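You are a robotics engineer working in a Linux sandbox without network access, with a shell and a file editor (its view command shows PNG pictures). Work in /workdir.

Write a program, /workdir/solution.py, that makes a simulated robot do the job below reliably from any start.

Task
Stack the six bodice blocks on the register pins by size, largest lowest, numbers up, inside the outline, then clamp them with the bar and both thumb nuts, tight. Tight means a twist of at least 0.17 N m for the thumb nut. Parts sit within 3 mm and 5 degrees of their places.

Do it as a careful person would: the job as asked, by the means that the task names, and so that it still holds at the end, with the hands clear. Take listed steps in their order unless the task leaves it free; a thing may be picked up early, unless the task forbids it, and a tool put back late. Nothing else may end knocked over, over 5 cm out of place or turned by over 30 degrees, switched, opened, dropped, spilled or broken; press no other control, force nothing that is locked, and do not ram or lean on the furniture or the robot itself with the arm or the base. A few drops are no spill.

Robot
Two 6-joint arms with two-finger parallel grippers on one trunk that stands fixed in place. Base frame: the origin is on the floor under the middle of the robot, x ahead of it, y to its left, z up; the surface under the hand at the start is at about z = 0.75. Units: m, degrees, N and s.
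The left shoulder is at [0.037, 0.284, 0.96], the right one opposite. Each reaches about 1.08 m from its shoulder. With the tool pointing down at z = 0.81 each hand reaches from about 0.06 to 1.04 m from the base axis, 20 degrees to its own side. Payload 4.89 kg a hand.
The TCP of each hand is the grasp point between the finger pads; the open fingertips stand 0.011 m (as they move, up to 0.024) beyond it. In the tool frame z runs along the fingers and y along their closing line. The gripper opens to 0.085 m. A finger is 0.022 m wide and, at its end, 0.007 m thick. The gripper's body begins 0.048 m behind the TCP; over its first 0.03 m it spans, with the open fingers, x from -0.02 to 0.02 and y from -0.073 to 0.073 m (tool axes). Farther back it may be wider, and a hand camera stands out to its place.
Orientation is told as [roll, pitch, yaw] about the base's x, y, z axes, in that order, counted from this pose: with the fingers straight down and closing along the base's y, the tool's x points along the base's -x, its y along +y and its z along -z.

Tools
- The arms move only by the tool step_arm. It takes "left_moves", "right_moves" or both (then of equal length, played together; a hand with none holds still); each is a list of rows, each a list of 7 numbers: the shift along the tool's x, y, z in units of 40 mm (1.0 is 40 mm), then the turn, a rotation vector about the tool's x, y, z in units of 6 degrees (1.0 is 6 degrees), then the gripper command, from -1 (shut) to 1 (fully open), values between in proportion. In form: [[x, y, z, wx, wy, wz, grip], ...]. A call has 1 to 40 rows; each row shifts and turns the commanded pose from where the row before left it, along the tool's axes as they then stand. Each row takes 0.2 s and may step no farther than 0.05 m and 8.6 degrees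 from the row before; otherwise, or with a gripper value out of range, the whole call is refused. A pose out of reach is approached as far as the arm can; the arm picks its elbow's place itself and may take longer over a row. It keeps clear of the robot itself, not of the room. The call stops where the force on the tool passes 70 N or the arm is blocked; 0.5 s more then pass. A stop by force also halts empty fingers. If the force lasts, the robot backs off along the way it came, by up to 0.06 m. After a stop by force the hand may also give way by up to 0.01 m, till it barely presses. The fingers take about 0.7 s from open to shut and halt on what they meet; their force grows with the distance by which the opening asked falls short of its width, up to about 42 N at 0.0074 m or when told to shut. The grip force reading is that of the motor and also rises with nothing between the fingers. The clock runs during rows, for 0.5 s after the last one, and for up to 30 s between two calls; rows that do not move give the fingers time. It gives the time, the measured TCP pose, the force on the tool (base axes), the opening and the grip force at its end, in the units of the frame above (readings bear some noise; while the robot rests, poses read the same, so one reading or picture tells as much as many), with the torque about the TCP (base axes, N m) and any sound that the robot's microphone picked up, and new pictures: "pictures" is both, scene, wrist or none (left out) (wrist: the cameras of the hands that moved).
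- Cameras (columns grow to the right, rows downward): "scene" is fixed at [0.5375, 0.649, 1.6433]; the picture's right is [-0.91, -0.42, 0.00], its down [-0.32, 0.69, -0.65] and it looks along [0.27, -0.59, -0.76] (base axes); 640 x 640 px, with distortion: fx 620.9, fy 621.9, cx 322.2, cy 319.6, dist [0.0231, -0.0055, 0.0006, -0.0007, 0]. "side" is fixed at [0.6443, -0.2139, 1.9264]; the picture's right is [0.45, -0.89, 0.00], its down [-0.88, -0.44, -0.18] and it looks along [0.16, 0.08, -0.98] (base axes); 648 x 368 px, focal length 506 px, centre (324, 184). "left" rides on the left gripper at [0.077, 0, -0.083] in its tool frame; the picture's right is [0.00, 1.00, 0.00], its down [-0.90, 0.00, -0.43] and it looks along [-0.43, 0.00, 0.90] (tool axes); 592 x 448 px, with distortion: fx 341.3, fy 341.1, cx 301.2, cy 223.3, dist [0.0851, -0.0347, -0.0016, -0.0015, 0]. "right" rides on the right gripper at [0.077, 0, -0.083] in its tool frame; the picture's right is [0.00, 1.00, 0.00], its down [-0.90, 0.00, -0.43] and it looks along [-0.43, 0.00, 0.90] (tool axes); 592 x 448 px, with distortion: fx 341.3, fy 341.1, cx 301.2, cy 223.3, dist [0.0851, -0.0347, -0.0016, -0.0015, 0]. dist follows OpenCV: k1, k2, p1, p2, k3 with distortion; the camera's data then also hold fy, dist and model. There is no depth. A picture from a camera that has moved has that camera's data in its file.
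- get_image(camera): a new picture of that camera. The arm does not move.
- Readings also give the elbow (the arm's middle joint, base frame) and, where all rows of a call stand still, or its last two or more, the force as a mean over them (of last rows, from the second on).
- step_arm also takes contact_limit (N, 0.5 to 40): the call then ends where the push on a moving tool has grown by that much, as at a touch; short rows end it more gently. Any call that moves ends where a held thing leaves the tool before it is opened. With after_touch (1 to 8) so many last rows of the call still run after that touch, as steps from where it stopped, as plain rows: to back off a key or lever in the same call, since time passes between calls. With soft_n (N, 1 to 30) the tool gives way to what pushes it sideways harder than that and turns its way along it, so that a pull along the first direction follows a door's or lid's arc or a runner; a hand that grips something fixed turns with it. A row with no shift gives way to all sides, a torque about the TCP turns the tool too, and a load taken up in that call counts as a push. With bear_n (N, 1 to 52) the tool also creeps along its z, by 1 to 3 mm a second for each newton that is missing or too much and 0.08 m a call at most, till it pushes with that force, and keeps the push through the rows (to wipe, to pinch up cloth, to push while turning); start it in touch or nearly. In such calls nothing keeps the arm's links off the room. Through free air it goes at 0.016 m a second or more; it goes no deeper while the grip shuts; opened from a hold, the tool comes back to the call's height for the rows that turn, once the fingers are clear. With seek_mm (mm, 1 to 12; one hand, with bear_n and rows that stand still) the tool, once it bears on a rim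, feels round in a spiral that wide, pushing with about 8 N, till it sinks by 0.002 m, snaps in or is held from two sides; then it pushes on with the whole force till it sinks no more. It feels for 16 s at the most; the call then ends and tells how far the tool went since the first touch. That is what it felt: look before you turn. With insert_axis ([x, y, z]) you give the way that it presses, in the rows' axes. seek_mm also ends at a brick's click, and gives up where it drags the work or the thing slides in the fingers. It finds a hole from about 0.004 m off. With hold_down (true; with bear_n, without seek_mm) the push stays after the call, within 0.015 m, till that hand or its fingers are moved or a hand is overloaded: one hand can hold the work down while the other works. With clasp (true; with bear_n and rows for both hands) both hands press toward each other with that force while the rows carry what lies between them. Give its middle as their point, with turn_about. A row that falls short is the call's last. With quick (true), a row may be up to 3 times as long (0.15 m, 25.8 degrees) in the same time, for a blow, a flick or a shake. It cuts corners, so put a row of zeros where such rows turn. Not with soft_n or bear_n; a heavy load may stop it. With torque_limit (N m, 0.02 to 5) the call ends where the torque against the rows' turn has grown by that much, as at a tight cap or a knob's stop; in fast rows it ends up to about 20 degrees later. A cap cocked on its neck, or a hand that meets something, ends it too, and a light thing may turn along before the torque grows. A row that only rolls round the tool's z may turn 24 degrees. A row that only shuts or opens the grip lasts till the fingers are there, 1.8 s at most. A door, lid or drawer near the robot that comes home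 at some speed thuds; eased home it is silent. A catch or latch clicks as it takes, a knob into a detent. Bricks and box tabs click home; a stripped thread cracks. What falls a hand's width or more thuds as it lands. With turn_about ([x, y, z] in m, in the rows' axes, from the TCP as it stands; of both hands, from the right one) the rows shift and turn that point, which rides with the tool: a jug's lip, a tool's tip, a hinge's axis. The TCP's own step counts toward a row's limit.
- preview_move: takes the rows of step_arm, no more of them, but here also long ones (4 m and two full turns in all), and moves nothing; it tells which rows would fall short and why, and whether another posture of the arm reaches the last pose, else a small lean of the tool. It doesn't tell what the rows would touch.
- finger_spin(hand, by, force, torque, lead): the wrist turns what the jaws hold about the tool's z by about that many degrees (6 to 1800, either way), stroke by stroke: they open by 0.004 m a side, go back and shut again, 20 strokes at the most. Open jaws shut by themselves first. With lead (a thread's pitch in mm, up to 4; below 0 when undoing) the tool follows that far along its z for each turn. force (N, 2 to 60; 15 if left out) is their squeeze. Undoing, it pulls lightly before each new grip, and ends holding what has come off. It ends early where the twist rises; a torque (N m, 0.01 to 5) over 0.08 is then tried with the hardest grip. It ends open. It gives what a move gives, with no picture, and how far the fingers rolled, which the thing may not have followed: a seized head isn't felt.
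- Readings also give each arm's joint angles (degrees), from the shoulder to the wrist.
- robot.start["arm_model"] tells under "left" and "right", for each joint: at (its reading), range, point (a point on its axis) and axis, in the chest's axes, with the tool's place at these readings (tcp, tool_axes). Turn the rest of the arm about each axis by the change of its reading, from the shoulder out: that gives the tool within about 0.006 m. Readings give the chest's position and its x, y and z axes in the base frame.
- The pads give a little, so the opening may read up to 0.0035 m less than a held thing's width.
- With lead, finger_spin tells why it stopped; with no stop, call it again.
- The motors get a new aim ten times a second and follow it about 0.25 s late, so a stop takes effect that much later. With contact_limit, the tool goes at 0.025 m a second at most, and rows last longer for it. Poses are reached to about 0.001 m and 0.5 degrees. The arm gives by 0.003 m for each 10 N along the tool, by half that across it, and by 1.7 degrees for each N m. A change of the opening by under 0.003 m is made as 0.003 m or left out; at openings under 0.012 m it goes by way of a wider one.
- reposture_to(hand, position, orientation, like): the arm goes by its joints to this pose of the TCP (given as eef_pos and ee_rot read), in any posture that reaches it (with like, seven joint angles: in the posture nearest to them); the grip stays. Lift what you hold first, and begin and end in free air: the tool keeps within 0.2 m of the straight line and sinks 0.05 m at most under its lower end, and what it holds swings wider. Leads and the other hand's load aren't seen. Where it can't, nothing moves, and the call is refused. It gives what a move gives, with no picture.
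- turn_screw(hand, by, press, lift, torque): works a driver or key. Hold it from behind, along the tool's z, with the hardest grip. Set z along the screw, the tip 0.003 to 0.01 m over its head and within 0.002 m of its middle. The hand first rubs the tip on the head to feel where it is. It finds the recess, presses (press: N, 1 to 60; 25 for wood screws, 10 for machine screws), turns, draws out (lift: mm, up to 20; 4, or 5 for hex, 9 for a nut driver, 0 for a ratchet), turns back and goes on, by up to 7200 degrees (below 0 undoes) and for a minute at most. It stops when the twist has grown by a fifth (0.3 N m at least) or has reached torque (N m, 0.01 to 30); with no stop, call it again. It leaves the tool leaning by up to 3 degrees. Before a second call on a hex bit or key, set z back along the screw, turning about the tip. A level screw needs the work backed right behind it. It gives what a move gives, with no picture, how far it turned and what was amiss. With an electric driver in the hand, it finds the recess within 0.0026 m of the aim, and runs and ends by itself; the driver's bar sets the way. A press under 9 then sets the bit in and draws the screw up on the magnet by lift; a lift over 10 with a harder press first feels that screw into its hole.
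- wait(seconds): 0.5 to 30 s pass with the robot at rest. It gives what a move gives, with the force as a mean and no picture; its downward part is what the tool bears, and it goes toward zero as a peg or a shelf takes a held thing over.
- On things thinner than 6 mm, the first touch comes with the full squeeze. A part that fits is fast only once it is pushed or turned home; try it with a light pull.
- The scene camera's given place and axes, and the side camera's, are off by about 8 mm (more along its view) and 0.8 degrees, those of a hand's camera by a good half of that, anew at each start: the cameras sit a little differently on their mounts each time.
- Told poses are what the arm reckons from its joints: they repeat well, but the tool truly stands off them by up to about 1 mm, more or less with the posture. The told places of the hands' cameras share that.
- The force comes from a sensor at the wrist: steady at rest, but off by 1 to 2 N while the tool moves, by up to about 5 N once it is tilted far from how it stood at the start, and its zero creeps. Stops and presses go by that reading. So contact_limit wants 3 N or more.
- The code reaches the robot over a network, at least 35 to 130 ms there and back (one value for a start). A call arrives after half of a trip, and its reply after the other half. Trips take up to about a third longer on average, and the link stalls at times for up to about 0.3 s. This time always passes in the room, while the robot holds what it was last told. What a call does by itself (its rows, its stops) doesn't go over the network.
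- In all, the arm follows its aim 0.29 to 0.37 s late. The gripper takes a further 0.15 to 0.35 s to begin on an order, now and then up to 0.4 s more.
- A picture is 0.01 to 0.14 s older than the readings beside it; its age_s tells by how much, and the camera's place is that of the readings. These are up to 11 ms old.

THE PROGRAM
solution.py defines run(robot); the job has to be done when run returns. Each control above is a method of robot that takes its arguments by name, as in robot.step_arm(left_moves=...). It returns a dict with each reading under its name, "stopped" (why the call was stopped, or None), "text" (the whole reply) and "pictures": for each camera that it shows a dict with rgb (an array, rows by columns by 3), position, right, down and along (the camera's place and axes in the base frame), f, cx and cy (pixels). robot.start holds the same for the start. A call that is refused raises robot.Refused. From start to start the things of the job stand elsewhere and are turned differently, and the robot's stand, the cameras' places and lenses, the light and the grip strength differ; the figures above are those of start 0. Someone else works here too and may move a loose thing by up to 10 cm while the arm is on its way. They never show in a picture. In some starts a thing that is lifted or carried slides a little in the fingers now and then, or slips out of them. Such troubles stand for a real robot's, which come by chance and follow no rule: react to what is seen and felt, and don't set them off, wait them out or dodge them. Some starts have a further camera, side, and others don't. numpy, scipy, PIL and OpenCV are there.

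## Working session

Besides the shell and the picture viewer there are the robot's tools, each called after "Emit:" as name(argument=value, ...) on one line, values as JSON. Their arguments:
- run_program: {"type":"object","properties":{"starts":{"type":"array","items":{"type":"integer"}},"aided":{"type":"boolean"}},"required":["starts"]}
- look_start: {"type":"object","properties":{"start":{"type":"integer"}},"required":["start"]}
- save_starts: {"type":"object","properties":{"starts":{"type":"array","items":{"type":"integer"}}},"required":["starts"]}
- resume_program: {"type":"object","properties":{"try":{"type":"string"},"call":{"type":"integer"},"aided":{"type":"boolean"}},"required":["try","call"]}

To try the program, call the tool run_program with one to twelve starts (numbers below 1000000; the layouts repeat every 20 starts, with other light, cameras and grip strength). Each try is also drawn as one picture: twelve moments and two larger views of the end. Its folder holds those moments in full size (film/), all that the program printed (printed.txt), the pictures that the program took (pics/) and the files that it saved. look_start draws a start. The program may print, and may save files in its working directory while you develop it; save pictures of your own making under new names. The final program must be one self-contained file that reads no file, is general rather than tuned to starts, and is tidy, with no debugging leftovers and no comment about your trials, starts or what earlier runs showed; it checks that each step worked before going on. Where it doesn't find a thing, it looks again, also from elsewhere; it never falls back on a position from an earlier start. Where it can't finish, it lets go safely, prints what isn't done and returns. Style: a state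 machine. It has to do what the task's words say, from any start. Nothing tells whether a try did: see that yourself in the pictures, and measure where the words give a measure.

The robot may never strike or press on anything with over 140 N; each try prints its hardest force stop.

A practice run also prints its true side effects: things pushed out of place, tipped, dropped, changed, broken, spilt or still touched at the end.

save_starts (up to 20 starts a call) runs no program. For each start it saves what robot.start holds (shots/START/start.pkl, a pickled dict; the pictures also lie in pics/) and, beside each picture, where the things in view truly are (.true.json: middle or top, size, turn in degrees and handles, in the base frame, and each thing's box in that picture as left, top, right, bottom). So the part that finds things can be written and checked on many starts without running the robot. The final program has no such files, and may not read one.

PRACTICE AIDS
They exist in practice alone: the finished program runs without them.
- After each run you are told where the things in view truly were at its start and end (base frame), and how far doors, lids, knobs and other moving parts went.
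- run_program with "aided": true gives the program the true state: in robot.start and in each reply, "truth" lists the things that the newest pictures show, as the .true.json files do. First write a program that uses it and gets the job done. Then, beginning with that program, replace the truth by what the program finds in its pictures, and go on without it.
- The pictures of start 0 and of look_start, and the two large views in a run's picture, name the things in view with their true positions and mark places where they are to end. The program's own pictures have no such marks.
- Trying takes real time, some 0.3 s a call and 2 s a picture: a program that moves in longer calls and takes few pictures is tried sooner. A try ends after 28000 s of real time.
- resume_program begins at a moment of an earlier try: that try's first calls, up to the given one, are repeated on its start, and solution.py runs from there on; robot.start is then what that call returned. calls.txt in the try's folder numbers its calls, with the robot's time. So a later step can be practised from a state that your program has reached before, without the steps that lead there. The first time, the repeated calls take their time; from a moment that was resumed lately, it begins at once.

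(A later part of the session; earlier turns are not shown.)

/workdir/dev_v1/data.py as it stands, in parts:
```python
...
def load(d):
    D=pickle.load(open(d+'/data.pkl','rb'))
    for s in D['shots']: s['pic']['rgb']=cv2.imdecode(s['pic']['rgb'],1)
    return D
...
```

```bash
cd /workdir; cat dev/show.py; cat dev/lib.py; cat dev/debug.py; cat build.sh; ls runs/025_start146; grep -n "" runs/025_start146/log.txt | sed -n 1,140p | cut -c1-200
```

```text
# usage: show.py run_dir "[idx]" [scale] [overlay]
import sys
exec(open('dev/lib.py').read())
PARTS={p.name:p for p in [PLATE]+LAYERS+NUTS}
def loadrun(d):
    S=pickle.load(open(d+'/shots.pkl','rb'))
    return S
def mk(s):
    pic=dict(s['pic']); pic['rgb']=cv2.imdecode(pic['rgb'],1)
    v=View(pic,s['tool'],s['w'],s['mount']); v.s=s; return v
if __name__=='__main__' and len(sys.argv)>2:
    S=loadrun(sys.argv[1]); ims=[]
    for i in eval(sys.argv[2]):
        v=mk(S[i]); s=S[i]; fits=[]
        if len(sys.argv)>4:
            nx=S[min(i+int(sys.argv[4]),len(S)-1)]
            if s['held'] is not None: fits.append((PARTS[s['part']],v.tool@(nx['held'] if nx['held'] is not None else s['held'])))
            elif s['part'] in nx['where']: fits.append((PARTS[s['part']],nx['where'][s['part']]))
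        im=draw(v,fits,2,False); cv2.putText(im,f"{i} {s['tag']} {s['part']}",(10,40),0,1.3,(255,0,255),3); ims.append(im)
    sc=float(sys.argv[3]) if len(sys.argv)>3 else 0.8
    mont(ims,min(len(ims),max(1,int(1800/(592*sc)))),scale=sc/2)
class FArm(Arm):
    def __init__(self,side):
        self.side=side; self.sign=1 if side=='left' else -1
        st=pickle.load(open('shots/0/start.pkl','rb')); self.root=np.add(st["chest position"], st["arm_model"][side]["point"][0])
def scene_at(S,i):
    sc=Scene(); sc.where={PARTS[n]:T for n,T in S[i]['where'].items()}; sc.placed=[PARTS[n] for n in S[i]['placed']]
    first=next(s for s in S if s['tag']=='find')
    sc.homes={PARTS[n]:pose([*T[:2,3],PARTS[n].usual_z],(0,0,yaw_of(T))) for n,T in first['where'].items() if PARTS[n] in LAYERS}
    return sc
def replan(run,idx,T=None):
    S=loadrun(run); sc=scene_at(S,idx[0]); part=PARTS[S[idx[0]]['part']]; V=[mk(S[i]) for i in idx]
    t=time.time(); ok=sc.recognise(part,V); print(run,part.name,ok,ps(sc.where[part]),'%.1fs'%(time.time()-t))
    if T is not None: sc.where[part]=T
    T=sc.where[part]; t=time.time()
    ground = np.clip(np.vstack(corners(part, T))[:, 2].min(), TABLE_Z, BOARD_Z)
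    relief = Relief(T[:3, 3], 0.2, sc.things(part) + sc.battens(), V, ground, [(part, T)])
    P=Planner(sc,part,[FArm('left'),FArm('right')]); p=P.direct(T,relief) or P.by_rest(T,relief)
    print('  plan %.1fs'%(time.time()-t), p and (p.arm.side,'cost %.0f'%p.grip.cost,'grip',tool_rpy(p.grip.tool).round(),(p.grip.tool[:3,3]*1000).round(1),'tool',tool_rpy(T@p.grip.tool).round(),p.rest is not None and (ps(p.rest),tool_rpy(p.rest@p.grip.tool).round())))
    return sc,P,p,V,relief
import glob,time
for f in sorted(glob.glob('dev/p[0-9]_*.py')): exec(open(f).read())
exec(open('dev/data.py').read())
def mkviews(shots,side,tags=None,mount=None):
    S=[s for s in shots if s['side']==side]
    if mount is None:
        ms=[told_mount(s['pic'],tool_pose(s['pos'],s['rot'])) for s in S]; mount=nudged(ms[0],np.mean([difference(m,ms[0]) for m in ms],0))
    V=[]
    for s in S:
        if tags and s['tag'] not in tags: continue
        v=View(s['pic'],tool_pose(s['pos'],s['rot']),s['w'],mount); v.s=s; V.append(v)
    return V,mount
def draw(view,fits,scale=2,mask=True):
    im=cv2.resize(view.rgb,None,fx=scale,fy=scale,interpolation=cv2.INTER_CUBIC)
    if mask: cv2.drawContours(im,cv2.findContours(cv2.resize(view.clear,None,fx=scale,fy=scale),cv2.RETR_LIST,cv2.CHAIN_APPROX_NONE)[0],-1,(0,255,255),1)
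    for part,T in fits:
        for p in view.project(apply(T,part.edges(apply(inv(T),view.eye))[0])):
            cv2.circle(im,tuple(np.rint((p+.5)*scale-.5).astype(int).tolist()),1,(255,0,255),-1)
    return im
def ps(T): return f"{(T[:3,3]*1000).round(1)} yaw {yaw_of(T):.1f} tilt {tilt_of(T):.1f}"


# ---- development hooks (not part of the final program) ----
import pickle, time, traceback
np.set_printoptions(suppress=True, linewidth=200)
_log = open("log.txt", "w")
def L(*a): print(*a, file=_log, flush=True)
def ps(T): return f"{(T[:3,3]*1000).round(1)} yaw {yaw_of(T):.1f} tilt {tilt_of(T):.1f}"
def d6(A, B): return (difference(A, B) * np.r_[[1000]*3, [57.3]*3]).round(1)
SHOTS = []; CALLS = [0]; JOB = [None]; STATE = ['']; DEPTH = [0]
_note = Arm.note
def note(self, reply):
    _note(self, reply); CALLS[0] += reply is not self.robot.start
Arm.note = note
_move = Arm.move
def move(self, goal, step=0.04, rest=0, **o):
    r = _move(self, goal, step, rest, **o)
    if r or step < 0.006 or distance(self.tool, goal)[0] > 0.004:
        R = self.reply; s = self.side
        L(f"    #{CALLS[0]} {s[0]} t{R['clock']:.0f} to {(goal[:3,3]*1000).round(1)} el {self.joints(goal)[1]:.0f} err {d6(self.tool, goal)} F {R[s+'_contact_force']} w {self.opening} g {R[s+'_grip_force']} {o.get('contact_limit','')} {(r or '')[11:75]}")
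    return r
Arm.move = move
_seek = Arm.seek
def seek(self, force):
    a = self.tool; r = _seek(self, force); L(f"    #{CALLS[0]} SEEK {r} t{self.reply['clock']:.0f} went {d6(self.tool, a)} {(self.reply['stopped'] or 'None')[28:110]}"); return r
Arm.seek = seek
_look = Arm.view
def look(self):
    v = _look(self); v.n = len(SHOTS)
    pic = dict(self.reply["pictures"][self.side]); pic['rgb'] = cv2.imencode('.jpg', v.rgb, [cv2.IMWRITE_JPEG_QUALITY, 97, cv2.IMWRITE_JPEG_SAMPLING_FACTOR, cv2.IMWRITE_JPEG_SAMPLING_FACTOR_444])[1]
    j = JOB[0]
    SHOTS.append(dict(pic=pic, tool=v.tool, w=v.opening, mount=self.mount, side=self.side, tag=STATE[0], where={p.name: T for p, T in j.scene.where.items()}, held=j.held, part=j.part and j.part.name, placed=[p.name for p in j.scene.placed], truth=self.reply.get('truth')))
    return v
Arm.view = look
def _wrapfit(name):
    f = globals()[name]
    def g(*a, **k):
        DEPTH[0] += 1
        try: r = f(*a, **k)
        finally: DEPTH[0] -= 1
        if not DEPTH[0]:
            views = [x for x in a if isinstance(x, list) and x and isinstance(x[0], View)]
            ns = [v.n for v in views[0]] if views else ''
            if isinstance(r, Fit):
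                T0 = a[1][0] if name == 'best_fit' else a[1] if name == 'fit' else r.pose
                L(f"    {name} {r.part.name} {ns} sup {r.support:.2f} h {r.holes:.2f} w {r.worst:.2f} vis {r.in_sight:.2f} {ps(r.pose)} d {d6(r.pose, T0)}")
            elif isinstance(r, dict): L(f"    search {ns}", *[f"\n       {p.name} {ps(T)}" for p, T in r.items()])
            else: L(f"    {name} {ns} none")
        return r
    globals()[name] = g
for _n in ('fit', 'best_fit', 'fit_nut', 'search'): _wrapfit(_n)
_cal = calibrate
def calibrate(views, mount):
    m = _cal(views, mount); L("    calibrated", m is not None and d6(m, mount)); return m
def _wrapstate(name):
    f = getattr(Job, name)
    def g(self):
        STATE[0] = name; t = time.process_time()
        L(f"{name.upper()} {self.part and self.part.name} #{CALLS[0]} t{self.arm.reply['clock']:.0f}")
        try: r = f(self)
        except Exception as e: L("  !!", repr(e)); raise
        if name == 'find' and r is State.PICK:
            p = self.plan; tool = self.scene.where[self.part] @ p.grip.tool
            L(f"    plan {p.arm.side} rpy {tool_rpy(tool).round()} grip {tool_rpy(p.grip.tool).round()} {(p.grip.tool[:3,3]*1000).round(1)} joints {np.round(p.arm.joints(tool))} rest {p.rest is not None and ps(p.rest)} cpu {time.process_time()-t:.1f}")
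        if time.process_time() - t > 8: L(f"    cpu {time.process_time()-t:.1f}")
        return r
    setattr(Job, name, g)
for _n in ('survey', 'find', 'pick', 'align', 'insert', 'set_down', 'check', 'press', 'tighten', 'recover', 'finish'): _wrapstate(_n)
def run(robot):
    spin = robot.finger_spin
    def finger_spin(**k):
        r = spin(**k); h = k['hand']; L("    spin", k['by'], k['torque'], 't', r['clock'], r[h+'_eef_pos'], r[h+'_ee_rot'], r.get('fingers rolled'), r.get('strokes'), r['stopped'], r.get('sound', '')); return r
    robot.finger_spin = finger_spin
    JOB[0] = Job(robot)
    try: JOB[0].run()
    except Exception: L(traceback.format_exc()); print(traceback.format_exc()[-600:])
    finally: pickle.dump(SHOTS, open('shots.pkl', 'wb'))
#!/bin/sh
cd /workdir; cat dev/p[0-9]_*.py > solution.py
[ "$1" = final ] || cat dev/debug.py >> solution.py
python3 -m py_compile solution.py && wc -l solution.py
calls.txt
film
film.png
log.txt
printed.txt
shots.pkl
solution.py
1:SURVEY None #0 t0
2:    calibrated [ 2.1 -4.9  0.7 -0.2 -0.2  0.5]
3:    calibrated [-5.2 -0.4 12.2 -0.2  0.  -0.3]
4:    search [0, 1, 2, 3, 4, 5, 13, 14, 15, 16, 17, 18] 
5:       register plate [812.2 102.  765.8] yaw -92.5 tilt 0.1 
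6:       block 18 [898.7 339.2 773.1] yaw -92.2 tilt 0.1 
7:       block 14 [900.7 248.  771.9] yaw -88.1 tilt 0.2 
8:       clamp bar [803.4 288.2 774.3] yaw 1.0 tilt 0.1 
9:       block 16 [819.7 -41.2 773. ] yaw -92.1 tilt 0.4 
10:       block 8 [ 817.7 -132.8  775.4] yaw -87.1 tilt 0.0 
11:       block 12 [ 818.  -226.7  773.7] yaw -91.0 tilt 0.0 
12:       block 10 [897.  431.2 771.3] yaw -87.0 tilt 0.2
13:    cpu 17.3
14:FIND block 18 #30 t76
15:    fit block 18 [26, 27, 28] sup 0.82 h 0.85 w 0.76 vis 1.00 [899.1 339.1 772.8] yaw -92.2 tilt 0.3 d [ 0.4 -0.  -0.3 -0.3  0.  -0. ]
16:    plan left rpy [-0. -0. -2.] grip [ 0.  0. 90.] [10.2 18.   9.9] joints [ 3. 46. -5.  1.] rest False cpu 0.3
17:PICK block 18 #33 t98
18:    fit block 18 [29, 30] sup 0.85 h 0.90 w 0.77 vis 1.00 [899.1 339.1 772.5] yaw -92.0 tilt 0.3 d [-0.   0.  -0.3  0.2 -0.1  0.2]
19:    #39 l t109 to [916.7 328.3 782.5] el 46 err [-0.1 -0.2 -0.  -0.2  0.2  0. ] F [-0.2, -0.4, 0.1] w 0.0744 g 0.0 5 
20:    #41 l t114 to [916.7 328.3 802.5] el 45 err [-0.2 -0.  -0.1 -0.2  0.2  0. ] F [-0.1, -0.3, -1.1] w 0.0601 g 29.6 12 
21:ALIGN block 18 #43 t116
22:    best_fit block 18 [32] sup 0.87 h 0.69 w 0.87 vis 0.85 [834.3 171.3 874.2] yaw -92.5 tilt 3.7 d [-0.5 -0.2 -1.  -0.6 -3.8  0. ]
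23:    fit block 18 [32] sup 0.36 h 0.50 w 0.36 vis 0.85 [834.8 171.6 875.4] yaw -93.3 tilt 0.4 d [ 0.1  0.1  0.2 -0.1 -0.3 -0.8]
24:    fit register plate [31, 32] sup 0.84 h 0.83 w 0.73 vis 0.66 [812.1 102.4 765.7] yaw -92.6 tilt 0.0 d [-0.2  0.4 -0.1  0.   0.  -0. ]
25:    best_fit block 18 [33] sup 0.88 h 0.76 w 0.88 vis 0.85 [811.6 102.9 832.2] yaw -93.0 tilt 0.2 d [-0.   0.   0.1  0.   0.1 -0. ]
26:    fit block 18 [33] sup 0.87 h 0.75 w 0.87 vis 0.85 [811.6 102.9 832.1] yaw -93.0 tilt 0.2 d [-0.   0.   0.1  0.   0.  -0. ]
27:    fit register plate [31, 32, 33] sup 0.86 h 0.84 w 0.73 vis 0.66 [812.1 102.4 765.8] yaw -92.6 tilt 0.0 d [ 0. -0.  0.  0.  0.  0.]
28:INSERT block 18 #47 t125
29:    #48 l t126 to [830.7  91.3 839.5] el 45 err [ 0.6  0.  -0.6 -0.1  0.4  0. ] F [-0.3, 0.0, -0.3] w 0.0601 g 29.5  
30:    #49 l t127 to [830.7  91.3 838.5] el 45 err [-0.3 -0.2 -0.2 -0.1  0.3  0. ] F [-0.1, -0.2, -0.3] w 0.0601 g 29.5  
31:    #50 l t130 to [830.7  91.3 830.5] el 46 err [-0.1 -0.2 -0.6 -0.1  0.3  0. ] F [0.0, -0.1, 0.3] w 0.0601 g 30.0 4 
32:    #51 l t134 to [830.7  91.3 785.5] el 48 err [ 0.2  0.   0.6 -0.2  0.2  0.1] F [-0.4, 0.1, 2.9] w 0.0601 g 29.6 16 
33:    #53 l t136 to [831.7  91.2 800.5] el 47 err [-0.1  0.5 -0.6 -0.2  0.2  0.1] F [0.0, 0.1, -0.4] w 0.0736 g 0.1  
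34:CHECK block 18 #55 t139
35:    fit register plate [34, 35] sup 0.92 h 0.83 w 0.89 vis 1.00 [812.3 102.2 766.3] yaw -92.6 tilt 0.0 d [ 0.3 -0.2  0.5  0.   0.  -0.1]
36:    best_fit block 18 [34, 35] sup 0.72 h 0.74 w 0.64 vis 1.00 [812.1 102.1 772.3] yaw -92.0 tilt 0.4 d [-0.2 -0.1  0.1  0.4 -0.1  0.6]
37:FIND block 16 #58 t145
38:    fit block 16 [36, 37, 38] sup 0.88 h 0.89 w 0.82 vis 1.00 [818.8 -41.3 773.1] yaw -92.1 tilt 0.2 d [-0.9 -0.1  0.1  0.6  0.2  0. ]
39:    plan left rpy [ 0. -0. -2.] grip [ 0.  0. 90.] [ 9.5 17.2 10.4] joints [-23.  23.  21.   1.] rest False cpu 0.2
40:PICK block 16 #61 t152
41:    fit block 16 [39, 40] sup 0.92 h 0.94 w 0.90 vis 1.00 [819.2 -41.3 772.5] yaw -92.1 tilt 0.3 d [ 0.4  0.1 -0.6  0.1 -0.1 -0. ]
42:    #67 l t164 to [836.  -51.4 782.9] el 23 err [-0.2 -0.5  0.7  0.1 -0.2  0.2] F [-0.2, -0.3, 0.2] w 0.0712 g 0.1 5 
43:    #69 l t168 to [836.  -51.4 802.9] el 21 err [ 0.1 -0.3  1.2  0.1 -0.2  0.2] F [0.1, -0.1, -0.8] w 0.0567 g 29.7 12 
44:ALIGN block 16 #71 t171
45:    best_fit block 16 [42] sup 0.89 h 0.78 w 0.89 vis 0.84 [834.6 170.9 874.6] yaw -92.6 tilt 0.7 d [ 0.  -0.3  0.2 -0.5  0.1  0. ]
46:    fit block 16 [42] sup 0.88 h 0.79 w 0.88 vis 0.84 [834.6 170.9 874.6] yaw -92.6 tilt 0.5 d [ 0.  -0.3  0.2 -0.3  0.   0. ]
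47:    fit register plate [41, 42] sup 0.90 h 0.88 w 0.86 vis 0.60 [812.2 102.4 765.8] yaw -92.6 tilt 0.0 d [-0.1  0.1 -0.4  0.  -0.   0.1]
48:    best_fit block 16 [43] sup 0.87 h 0.79 w 0.87 vis 0.85 [811.4 102.2 832.2] yaw -92.6 tilt 0.1 d [-0.1  0.   0.  -0.2 -0.  -0. ]
49:    fit block 16 [43] sup 0.87 h 0.79 w 0.87 vis 0.85 [811.4 102.2 832.2] yaw -92.6 tilt 0.0 d [-0.1  0.   0.  -0.1 -0.  -0. ]
50:    fit register plate [41, 42, 43] sup 0.89 h 0.89 w 0.85 vis 0.60 [812.2 102.4 765.8] yaw -92.6 tilt 0.0 d [-0.1  0.  -0.1  0.  -0.  -0. ]
51:INSERT block 16 #75 t178
52:    #76 l t179 to [828.8  92.  840.6] el 52 err [ 0.4  0.3  0.4 -0.  -0.   0. ] F [-0.1, -0.4, 0.2] w 0.0567 g 29.7  
53:    #77 l t180 to [828.8  92.  839.6] el 52 err [ 0.7 -0.6  0.3 -0.  -0.   0. ] F [0.1, -0.4, 0.0] w 0.0567 g 29.9  
54:    #78 l t183 to [828.8  92.  831.6] el 52 err [ 0.5 -0.7  0.3 -0.  -0.   0. ] F [-0.2, -0.5, 0.2] w 0.0567 g 29.6 4 
55:    #79 l t185 to [828.8  92.  791.6] el 54 err [ 0.7 -0.5 32.7 -0.  -0.2  0. ] F [0.0, -0.3, 0.6] w 0.0567 g 29.6 16 row 8 (left hand): the force on the tool changed by as much as w
56:    #81 l t188 to [828.8  92.6 791.6] el 54 err [-0.2 -0.7 32.9 -0.   0.3  0. ] F [0.7, -0.7, -0.1] w 0.0567 g 29.8 16 row 5 (left hand): the force on the tool changed by as much as w
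57:    #83 l t192 to [828.8  91.4 791.6] el 54 err [-0.1  0.4  0.3 -0.2 -0.1  0. ] F [-0.6, -1.0, 1.6] w 0.0567 g 29.5 16 
58:    #85 l t195 to [828.8  91.2 806.6] el 53 err [-0.3  0.6  0.5 -0.2 -0.1  0. ] F [-0.3, -0.5, -0.7] w 0.0707 g 0.0  
59:CHECK block 16 #87 t198
60:    fit register plate [44, 45] sup 0.94 h 0.89 w 0.91 vis 1.00 [812.3 102.2 766. ] yaw -92.6 tilt 0.0 d [ 0.1 -0.2  0.2  0.  -0.  -0. ]
61:    best_fit block 16 [44, 45] sup 0.72 h 0.74 w 0.72 vis 1.00 [811.9 102.1 777.9] yaw -92.0 tilt 0.2 d [-0.3 -0.1 -0.2 -0.1 -0.2  0.6]
62:FIND block 14 #90 t203
63:    fit block 14 [46, 47, 48] sup 0.91 h 0.89 w 0.90 vis 1.00 [900.1 248.3 773. ] yaw -88.1 tilt 0.1 d [-0.6  0.4  1.1 -0.2  0.2 -0.1]
64:    plan left rpy [-0.  0.  2.] grip [ 0.  0. 90.] [ 8.7 16.4 11. ] joints [-3. 40.  5.  1.] rest False cpu 0.2
65:PICK block 14 #93 t211
66:    fit block 14 [49, 50] sup 0.92 h 0.94 w 0.92 vis 1.00 [900.  248.4 772.6] yaw -88.1 tilt 0.2 d [-0.1  0.1 -0.3  0.3 -0.1  0.1]
67:    #99 l t223 to [916.7 240.2 783.6] el 40 err [-0.5 -0.3 -0.1  0.1 -0.  -0.2] F [-0.4, -0.5, 0.6] w 0.0684 g 0.1 5 
68:    #101 l t227 to [916.7 240.2 803.6] el 39 err [-0.6 -0.1  0.   0.1 -0.1 -0.2] F [-0.3, -0.4, -0.7] w 0.0541 g 29.2 12 
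69:ALIGN block 14 #103 t230
70:    best_fit block 14 [52] sup 0.87 h 0.70 w 0.87 vis 0.84 [834.9 171.  874.2] yaw -92.9 tilt 3.4 d [ 0.  -0.2 -0.1 -0.3 -3.5 -0.2]
71:    fit block 14 [52] sup 0.45 h 0.41 w 0.45 vis 0.85 [834.9 171.  874. ] yaw -92.0 tilt 0.3 d [ 0.  -0.1 -0.2 -0.  -0.4  0.7]
72:    fit register plate [51, 52] sup 0.91 h 0.94 w 0.87 vis 0.62 [812.3 102.2 766. ] yaw -92.6 tilt 0.0 d [ 0.1 -0.   0.   0.  -0.   0.1]
73:    best_fit block 14 [53] sup 0.91 h 0.82 w 0.91 vis 0.84 [810.9 102.4 832.3] yaw -92.9 tilt 0.3 d [-0.1 -0.   0.2  0.1  0.1  0. ]
74:    fit block 14 [53] sup 0.91 h 0.80 w 0.91 vis 0.84 [810.9 102.4 832.2] yaw -92.9 tilt 0.2 d [-0.1 -0.   0.2  0.   0.1  0. ]
75:    fit register plate [51, 52, 53] sup 0.88 h 0.95 w 0.80 vis 0.62 [812.3 102.2 765.9] yaw -92.6 tilt 0.0 d [-0.1  0.  -0.1  0.   0.  -0. ]
76:INSERT block 14 #107 t238
77:    #108 l t240 to [828.5  92.7 840. ] el 47 err [ 0.1 -0.1 -0.   0.2 -0.2  0.2] F [-0.1, -0.2, 0.0] w 0.0541 g 28.8  
78:    #109 l t242 to [828.5  92.7 831. ] el 48 err [ 1.   0.4 -0.1  0.2 -0.1  0.2] F [-1.9, -0.5, 0.7] w 0.0541 g 29.6 4 
79:    #110 l t244 to [828.5  92.7 798.6] el 49 err [ 1.  -0.3 25.1  0.2 -0.2  0.2] F [-1.2, -0.8, 1.5] w 0.0541 g 29.6 16 row 7 (left hand): the force on the tool changed by as much as w
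80:    #112 l t248 to [828.5  93.3 798.6] el 49 err [ 0.6  0.2 -0.2  0.   0.2  0.1] F [-0.8, -0.7, 0.4] w 0.0541 g 29.3 16 
81:    #114 l t251 to [829.4  93.2 813.6] el 48 err [ 0.2  0.8 -0.4  0.   0.2  0.1] F [0.1, -0.6, -0.2] w 0.0676 g 0.0  
82:CHECK block 14 #116 t253
83:    fit register plate [54, 55] sup 0.92 h 0.91 w 0.89 vis 1.00 [812.4 102.1 765.8] yaw -92.6 tilt 0.0 d [ 0.2 -0.1 -0.1  0.  -0.  -0. ]
84:    best_fit block 14 [54, 55] sup 0.71 h 0.75 w 0.70 vis 1.00 [812.8 102.4 783.5] yaw -92.3 tilt 0.5 d [ 0.4  0.3 -0.3 -0.4 -0.2  0.3]
85:FIND block 12 #119 t259
86:    fit block 12 [56, 57, 58] sup 0.77 h 0.80 w 0.64 vis 1.00 [ 818.6 -226.   772.9] yaw -91.1 tilt 0.4 d [ 0.6  0.7 -0.8 -0.4 -0.2 -0.1]
87:    plan right rpy [-0. -4. -1.] grip [ 0. -4. 90.] [ 7.9 14.1 12.2] joints [ 4. 70. -5.  1.] rest False cpu 0.2
88:PICK block 12 #124 t272
89:    fit block 12 [59, 60] sup 0.82 h 0.84 w 0.82 vis 1.00 [ 818.6 -226.   772.6] yaw -91.2 tilt 0.9 d [-0.  -0.  -0.3 -0.2 -0.5 -0.1]
90:    #130 r t283 to [ 832.4 -234.2  785. ] el 71 err [ 0.1 -0.7 -0.5 -0.1  0.3 -0.3] F [-0.6, 0.6, 0.2] w 0.0653 g 0.1 5 
91:    #132 r t288 to [ 832.4 -234.2  805. ] el 70 err [-0.  -0.6 -0.5 -0.   0.1 -0.3] F [-0.8, 0.3, -0.9] w 0.0507 g 29.9 12 
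92:ALIGN block 12 #134 t290
93:    #135 r t292 to [842.7  22.  885. ] el 18 err [ 0.7 -0.4 -0.8 -0.  -0.2 -0.1] F [-0.5, -0.3, -0.2] w 0.0395 g 0.1  row 9 (right hand): the held thing left the tool; the commanded 
94:  !! Setback('the right arm did not get there: stopped in row 9 (right hand): the held thing left the tool; the commanded pose is now the measured one')
95:RECOVER block 12 #135 t292
96:FIND block 12 #135 t292
97:    fit block 12 [61, 62, 63] sup 0.12 h 0.03 w 0.07 vis 1.00 [828.7  31.6 774.5] yaw -94.8 tilt 0.8 d [-0.2  0.7  1.5 -0.7 -0.4 -2.1]
98:    fit block 12 [61, 62, 63] sup 0.39 h 0.20 w 0.32 vis 1.00 [ 820.3 -132.2  770.4] yaw -89.3 tilt 3.1 d [ 0.2 -1.1 -2.6  1.5  2.8  0.7]
99:    fit block 12 [61, 62, 63] sup 0.35 h 0.01 w 0.26 vis 1.00 [852.7  46.5 773. ] yaw -56.9 tilt 6.0 d [ 0.7 -0.4  0.   5.2  2.9  3. ]
100:    fit block 12 [61, 62, 63] sup 0.31 h 0.15 w 0.30 vis 1.00 [837.9  37.7 771.6] yaw -52.3 tilt 5.4 d [ 1.  -0.4 -1.4  4.5  3.  -2.3]
101:    fit block 12 [61, 62, 63] sup 0.40 h 0.30 w 0.28 vis 0.96 [832.4 158.1 769.5] yaw -87.0 tilt 2.4 d [ 1.5  2.1 -3.5  1.9  1.4  3. ]
102:    fit block 12 [61, 62, 63] sup 0.38 h 0.06 w 0.38 vis 1.00 [851.7  46.9 774.6] yaw -54.7 tilt 6.6 d [0.4 0.  1.6 6.5 1.2 0.1]
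103:    fit block 12 [61, 62, 63] sup 0.39 h 0.26 w 0.27 vis 1.00 [815.9 106.1 776.1] yaw -93.3 tilt 3.5 d [-1.5 -0.8  3.1 -2.  -2.9 -3.2]
104:    best_fit block 12 [61, 62, 63] sup 0.41 h 0.26 w 0.28 vis 0.96 [832.9 158.5 769. ] yaw -86.8 tilt 2.8 d [ 0.5  0.4 -0.5  0.1  0.5  0.2]
105:    best_fit block 12 [61, 62, 63] sup 0.45 h 0.19 w 0.37 vis 1.00 [ 820.4 -133.2  768.7] yaw -87.8 tilt 1.7 d [ 0.1 -1.  -1.7 -1.2 -1.1  1.5]
106:    best_fit block 12 [61, 62, 63] sup 0.40 h 0.09 w 0.38 vis 1.00 [851.9  47.1 775. ] yaw -54.6 tilt 7.1 d [ 0.2  0.1  0.4  0.6 -1.1  0.1]
107:    search [64, 65, 66, 67, 68, 69, 70, 71, 72, 73, 74, 75] 
108:       block 8 [ 817.9 -132.8  774.6] yaw -87.1 tilt 0.0 
109:       clamp bar [803.2 288.3 774.1] yaw 0.8 tilt 0.0 
110:       register plate [812.2 102.2 765.3] yaw -92.6 tilt 0.2 
111:       block 10 [894.1 429.5 777.2] yaw -87.2 tilt 0.1
112:    cpu 9.1
113:FIND block 12 #153 t333
114:    fit block 12 [76, 77, 78] sup 0.14 h 0.04 w 0.07 vis 1.00 [830.6  30.5 768.4] yaw -93.9 tilt 3.2 d [ 1.7 -0.4 -4.6  2.8 -1.7 -1.2]
115:    fit block 12 [76, 77, 78] sup 0.57 h 0.13 w 0.51 vis 0.94 [ 819.3 -133.6  768.4] yaw -87.0 tilt 1.9 d [ 2.  -2.5 -4.6 -1.9 -0.5  3. ]
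116:    fit block 12 [76, 77, 78] sup 0.38 h 0.03 w 0.34 vis 1.00 [852.2  46.7 773.8] yaw -57.1 tilt 6.1 d [-1.1 -0.2  0.8  5.6  2.6  2.8]
117:    fit block 12 [76, 77, 78] sup 0.33 h 0.16 w 0.14 vis 1.00 [812.4 104.9 776.9] yaw -90.0 tilt 6.5 d [-1.5  0.   3.9  3.4  5.5  0.2]
118:    fit block 12 [76, 77, 78] sup 0.38 h 0.02 w 0.33 vis 1.00 [852.1  46.5 773.8] yaw -57.5 tilt 6.2 d [ 0.2 -0.4  0.8  5.5  2.9  2.5]
119:    fit block 12 [76, 77, 78] sup 0.57 h 0.13 w 0.51 vis 0.94 [ 819.4 -133.6  768.5] yaw -87.1 tilt 1.9 d [ 0.5 -2.5 -4.5 -1.9 -0.3  2.9]
120:    fit block 12 [76, 77, 78] sup 0.33 h 0.21 w 0.22 vis 1.00 [817.4  99.2 774.6] yaw -92.5 tilt 4.4 d [ 0.4  0.3  1.6 -2.3 -3.7 -2.4]
121:    best_fit block 12 [76, 77, 78] sup 0.57 h 0.13 w 0.52 vis 0.94 [ 819.3 -133.7  768.3] yaw -87.1 tilt 1.9 d [ 0.  -0.1 -0.1 -0.   0.2 -0.1]
122:    best_fit block 12 [76, 77, 78] sup 0.57 h 0.13 w 0.52 vis 0.94 [ 819.3 -133.7  768.3] yaw -87.1 tilt 1.9 d [-0.  -0.1 -0.1 -0.   0.1 -0.1]
123:    best_fit block 12 [76, 77, 78] sup 0.39 h 0.03 w 0.37 vis 1.00 [851.9  46.8 774.3] yaw -56.3 tilt 6.4 d [-0.4  0.1  0.5  0.6 -0.8  0.8]
124:    search [79, 80, 81, 82, 83, 84, 85, 86, 87, 88, 89, 90] 
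125:       block 8 [ 817.9 -132.5  774.3] yaw -87.0 tilt 0.0 
126:       clamp bar [803.4 288.  773.8] yaw 0.8 tilt 0.0 
127:       register plate [812.5 102.4 765.2] yaw -92.7 tilt 0.1 
128:       block 10 [894.3 429.4 776.5] yaw -87.2 tilt 0.1
129:    cpu 9.1
130:FIND block 12 #170 t382
131:    fit block 12 [91, 92, 93] sup 0.11 h 0.00 w 0.08 vis 1.00 [829.1  31.2 773.7] yaw -93.5 tilt 1.4 d [ 0.2  0.3  0.7 -1.2 -0.8 -0.7]
132:    fit block 12 [91, 92, 93] sup 0.37 h 0.21 w 0.31 vis 1.00 [ 820.2 -131.9  770.9] yaw -90.1 tilt 3.5 d [ 0.2 -0.8 -2.1  2.   2.9 -0.1]
133:    fit block 12 [91, 92, 93] sup 0.34 h 0.01 w 0.27 vis 1.00 [852.8  46.7 773.2] yaw -56.7 tilt 6.1 d [ 0.8 -0.2  0.2  5.4  2.9  3.3]
134:    fit block 12 [91, 92, 93] sup 0.31 h 0.18 w 0.29 vis 1.00 [837.8  37.7 771.4] yaw -52.3 tilt 5.9 d [ 1.  -0.2 -1.6  4.6  3.6 -2.3]
135:    fit block 12 [91, 92, 93] sup 0.36 h 0.30 w 0.26 vis 0.97 [832.6 158.3 769.2] yaw -87.1 tilt 2.1 d [ 1.8  2.5 -3.8  1.8  1.1  2.9]
136:    fit block 12 [91, 92, 93] sup 0.34 h 0.01 w 0.27 vis 1.00 [852.8  46.7 773.2] yaw -56.7 tilt 6.1 d [ 0.6 -0.2  0.2  5.4  2.9  3.3]
137:    fit block 12 [91, 92, 93] sup 0.58 h 0.60 w 0.48 vis 1.00 [813.1 102.9 783.4] yaw -93.0 tilt 5.0 d [-5.  -6.  10.4  4.4 -2.4 -3.1]
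138:    best_fit block 12 [91, 92, 93] sup 0.37 h 0.29 w 0.26 vis 0.97 [833.  159.2 768.4] yaw -86.3 tilt 2.4 d [ 0.4  0.9 -0.8  0.2  0.2  0.8]
139:    best_fit block 12 [91, 92, 93] sup 0.39 h 0.19 w 0.36 vis 1.00 [ 820.6 -132.2  770.2] yaw -89.2 tilt 3.2 d [ 0.4 -0.4 -0.7 -0.6  0.   0.9]
140:    best_fit block 12 [91, 92, 93] sup 0.32 h 0.19 w 0.28 vis 1.00 [837.6  37.3 772. ] yaw -53.0 tilt 9.0 d [-0.3 -0.4  0.6  2.7  1.7 -0.8]
```

```bash
cd /workdir; python3 dev/show.py runs/025_start146 "[61,62,63]" 1.4
```

```text
(no output)
```

View /workdir/v/a.png

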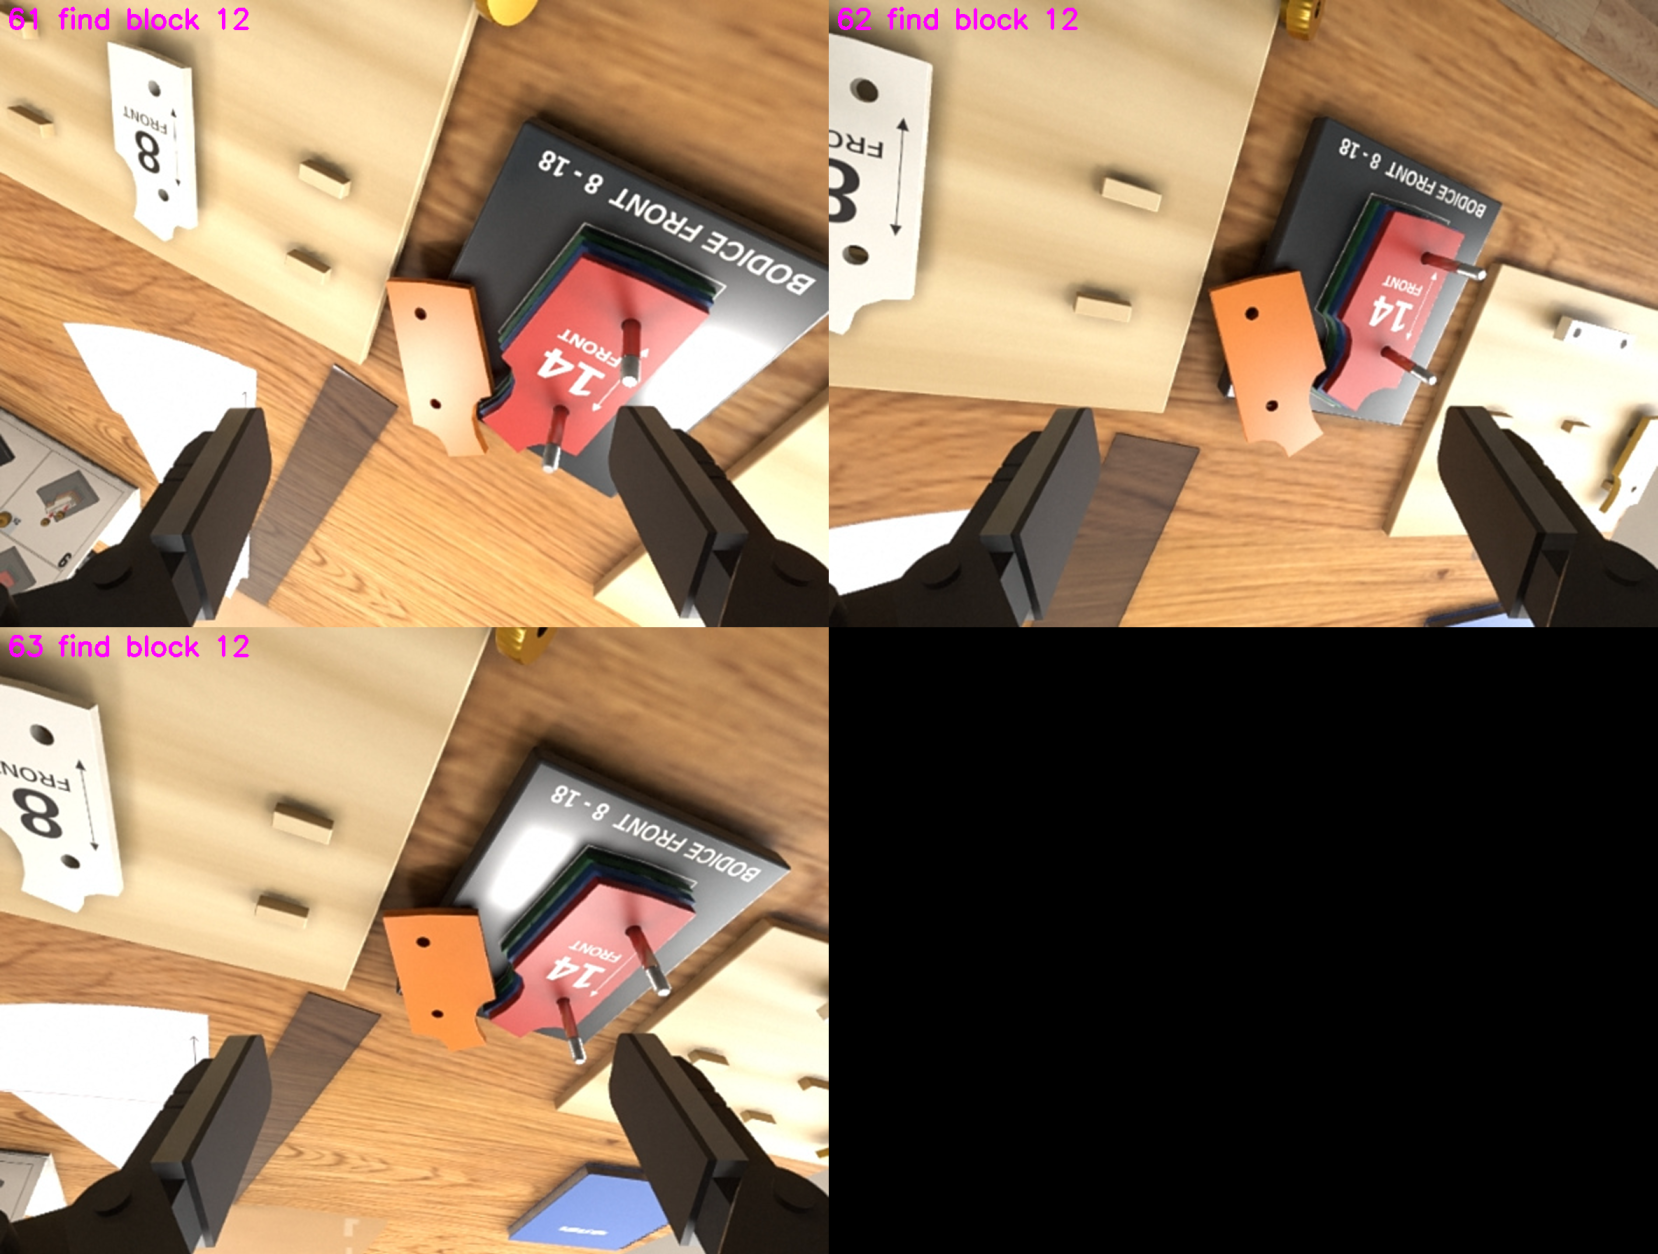

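```bash
cd /workdir; cat dev/exp_head.py; cat dev/data.py; cat dev/crop.py; python3 - <<'E'
import pickle
st=pickle.load(open('shots/0/start.pkl','rb'))
for s in ('left','right'): print(s, st['arm_model'][s]['at'], st['arm_model'][s]['range'])
E
nproc; grep -c "" runs/025_start146/calls.txt; sed -n 133,138p runs/025_start146/calls.txt | cut -c1-200; df -h /workdir | tail -1; du -sh runs
```

```text
class XArm(Arm):
    def __init__(self, robot, side, jaw):
        self.robot, self.side = robot, side
        self.sign = 1 if side == "left" else -1
        self.root = np.array([0.06, 0.42*self.sign, 0.96]); self.note(robot.start); self.aim, self.jaw = self.tool, jaw; self.mount=np.eye(4)
    def show(self, tag=''):
        R=self.reply; s=self.side
        print(tag, R['clock'], R[s+'_eef_pos'], R[s+'_ee_rot'], 'F', R.get(s+'_mean force', R[s+'_contact_force']), 'T', R[s+'_torque'], R[s+'_width'], R[s+'_grip_force'], R['stopped'])
import pickle,cv2,glob,numpy as np
np.set_printoptions(suppress=True,linewidth=160)
def load(d):
    D=pickle.load(open(d+'/data.pkl','rb'))
    for s in D['shots']: s['pic']['rgb']=cv2.imdecode(s['pic']['rgb'],1)
    return D
DIRS=sorted(d[:-9] for d in glob.glob('runs/*/data.pkl'))
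def mont(ims,n,f='v/a.png',scale=1):
    ims=list(ims)
    while len(ims)%n: ims.append(ims[0]*0)
    im=np.vstack([np.hstack(ims[i:i+n]) for i in range(0,len(ims),n)])
    cv2.imwrite(f,cv2.resize(im,None,fx=scale,fy=scale,interpolation=cv2.INTER_AREA if scale<1 else cv2.INTER_CUBIC)[...,::-1])
# usage: crop.py run "[idx]" [half] : zoomed crops round the current part
import sys; A=sys.argv[:]; sys.argv=sys.argv[:1]; exec(open('dev/show.py').read())
def crop(v,P,half=40,k=5,fits=()):
    u,w=np.rint(v.project(P)).astype(int)
    im=draw(v,fits,k,False); im=cv2.copyMakeBorder(im,half*k,half*k,half*k,half*k,0)
    u=np.clip(u,0,591); w=np.clip(w,0,447)
    return im[w*k:(w+2*half)*k,u*k:(u+2*half)*k].copy()
if len(A)>2:
    S=loadrun(A[1]); ims=[]; half=int(A[3]) if len(A)>3 else 40
    for i in eval(A[2]):
        s=S[i]; v=mk(s); part=PARTS[s['part']]
        T=v.tool@s['held'] if s['held'] is not None else s['where'][s['part']]
        im=crop(v,centre(part,T),half,max(1,200//half)); cv2.putText(im,f"{i} {s['tag']}",(5,25),0,0.8,(255,0,255),2); ims.append(im)
    mont(ims,4,scale=1)
left [9.77, 1.19, 0.0, 101.01, 102.2, 90.01, 9.81] [[-170.0, 170.0], [-95.0, 112.0], [0.0, 0.0], [2.0, 164.0], [-66.0, 273.0], [-170.0, 170.0], [-175.0, 175.0]]
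right [2.67, 12.22, 0.0, 85.57, 97.8, 90.01, 2.67] [[-170.0, 170.0], [-95.0, 112.0], [0.0, 0.0], [2.0, 164.0], [-66.0, 273.0], [-170.0, 170.0], [-175.0, 175.0]]
2
322
133 288.9 s step_arm
134 290.2 s step_arm
135 292.5 s step_arm
136 295.0 s step_arm
137 297.1 s step_arm
138 299.6 s step_arm
/dev/vda        252G  2.7G   79G   4% /
1.1G	runs
```

```bash
cd /workdir; for d in runs/02[25]_*; do echo "== $d $(tail -1 $d/printed.txt | cut -c1-60)"; grep -n "!!" $d/log.txt | cut -c1-170 | head -6; grep -n "rest \[" $d/log.txt | cut -c1-220; done
```

```text
== runs/022_start101 Done: the stack is clamped and both nuts are tight.
== runs/022_start114 Done: the stack is clamped and both nuts are tight.
22:  !! Setback('the left arm did not get there: stopped in row 1 (left hand): the held thing left the tool; the commanded pose is now the measured one')
256:  !! Setback('the left arm did not get there: stopped in row 8 (left hand): the held thing left the tool; the commanded pose is now the measured one')
66:    plan left rpy [ 0. -0.  1.] grip [ 0.  0. 90.] [ 8.7 16.4 11. ] joints [ 5. 78. -5.  1.] rest [785.7 359.1 773. ] yaw -71.2 tilt 0.0 cpu 1.7
== runs/022_start116 Done: the stack is clamped and both nuts are tight.
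== runs/022_start118 Done: the stack is clamped and both nuts are tight.
== runs/022_start120 Done: the stack is clamped and both nuts are tight.
== runs/022_start122 Done: the stack is clamped and both nuts are tight.
== runs/022_start124 Not done: the first thumb nut is not in place; the second th
271:  !! Setback('the left arm did not get there: it fell short')
== runs/022_start125 Done: the stack is clamped and both nuts are tight.
== runs/022_start127 Done: the stack is clamped and both nuts are tight.
== runs/022_start128 Done: the stack is clamped and both nuts are tight.
== runs/022_start129 Done: the stack is clamped and both nuts are tight.
== runs/022_start130 Not done: the clamp bar is not in place; the first thumb nut
== runs/025_start124 Done: the stack is clamped and both nuts are tight.
== runs/025_start130 Done: the stack is clamped and both nuts are tight.
== runs/025_start141 Done: the stack is clamped and both nuts are tight.
== runs/025_start143 Done: the stack is clamped and both nuts are tight.
== runs/025_start146 Not done: the block 12 is not in place; the block 10 is not 
94:  !! Setback('the right arm did not get there: stopped in row 9 (right hand): the held thing left the tool; the commanded pose is now the measured one')
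326:  !! Setback('the left arm did not get there: it fell short')
== runs/025_start151 Done: the stack is clamped and both nuts are tight.
116:  !! Setback('the left arm did not get there: stopped in row 3 (left hand): the held thing left the tool; the commanded pose is now the measured one')
== runs/025_start152 Done: the stack is clamped and both nuts are tight.
== runs/025_start153 Done: the stack is clamped and both nuts are tight.
== runs/025_start154 Done: the stack is clamped and both nuts are tight.
61:    plan left rpy [ 0. -0.  1.] grip [ 0.  0. 90.] [ 8.7 16.4 11. ] joints [ 5. 78. -4.  1.] rest [785.1 359.2 773. ] yaw -71.2 tilt 0.0 cpu 1.7
== runs/025_start155 Done: the stack is clamped and both nuts are tight.
61:    plan left rpy [-0. -0. -1.] grip [ 0.  0. 90.] [ 8.7 16.4 11. ] joints [ 7. 70. -8.  1.] rest [817. 383. 773.] yaw -72.4 tilt 0.0 cpu 1.7
== runs/025_start157 Done: the stack is clamped and both nuts are tight.
== runs/025_start159 Done: the stack is clamped and both nuts are tight.
```

```bash
cd /workdir; sed -n 318,330p runs/025_start146/log.txt | cut -c1-220; sed -n 266,274p runs/022_start124/log.txt | cut -c1-220; rm -rf dev_v2; cp -r dev dev_v2; cat runs/025_start146/printed.txt | cut -c1-200 | head
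```

```text
    #312 r t786 to [604.   36.4 971.5] el 61 err [ 3.5  0.3  4.6  0.2  0.1 -0.7] F [-0.2, -0.3, -0.1] w 0.0853 g 0.0  
    #313 r t788 to [789.7  24.6 965.5] el 28 err [ 3.5 -1.9  4.8  0.3 -0.1 -0.6] F [-0.3, 0.1, -0.1] w 0.0853 g 0.1  
    #314 r t790 to [ 823.6 -138.4  971.5] el 22 err [ 1.1 -2.4  5.   0.4 -0.  -0.6] F [0.3, 0.1, -0.5] w 0.0853 g 0.0  
    #315 r t792 to [ 824.4 -314.8  971.5] el 42 err [-0.9 -2.5  4.5  0.1 -0.  -0.7] F [0.3, 0.1, 0.1] w 0.0853 g 0.2  
    #316 r t793 to [ 824.4 -314.8  971.5] el 42 err [-0.6 -2.1  4.3  0.1 -0.  -0.6] F [0.4, 0.0, 0.0] w 0.0853 g 0.1  
    #318 l t798 to [601.5 491.9 984.7] el 94 err [-0.7 -4.8  1.  -0.7  0.5  0.4] F [-0.3, -0.1, 1.2] w 0.0853 g 0.0  
    #319 l t800 to [599.9 318.2 984.7] el 93 err [ 0.7 -5.   4.  -0.4  0.2  0.6] F [-0.6, 0.1, 1.0] w 0.0853 g 0.1  
    #320 l t802 to [600.3 144.4 984.7] el 83 err [ 1.6 -5.3  5.8 -0.8  0.1  0.5] F [-0.2, 0.2, 0.9] w 0.0853 g 0.1  
  !! Setback('the left arm did not get there: it fell short')
RECOVER block 12 #320 t802
FINISH block 12 #320 t802
INSERT first thumb nut #393 t792
    #394 l t794 to [760.9 200.9 851.2] el 80 err [-0.6  0.2 -0.6  0.2  0.1  0. ] F [-0.8, 0.6, -0.4] w 0.0239 g 38.6  
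    #395 l t795 to [760.9 200.9 850.2] el 80 err [ 0.2 -1.  -0.5  0.2  0.1  0. ] F [-1.3, 0.4, 0.1] w 0.0239 g 39.0  
    #396 l t797 to [760.9 200.9 842.2] el 81 err [-0.  -0.5  1.   0.3  0.1  0. ] F [-0.7, 0.0, 0.5] w 0.0239 g 38.8 4 row 9 (left hand): the force on the tool changed by as much as w
    #398 l t816 to [760.9 200.9 853.2] el 80 err [ -2.4   0.9 -10.7   0.3  -0.6   2.2] F [2.1, -4.9, -8.8] w 0.0237 g 38.5  
  !! Setback('the left arm did not get there: it fell short')
RECOVER first thumb nut #398 t816
    #400 l t819 to [758.5 201.8 885. ] el 80 err [0.4 1.5 4.7 0.2 0.  0. ] F [-1.5, 0.5, -21.7] w 0.0237 g 38.5  
ALIGN first thumb nut #400 t819
align: the right arm did not get there: stopped in row 9 (right hand): the held thing left the tool; the commanded pose is now the measured one
find: the left arm did not get there: it fell short
Not done: the block 12 is not in place; the block 10 is not in place; the block 8 is not in place; the clamp bar is not in place; the first thumb nut is not in place; the second thumb nut is not in pl
```

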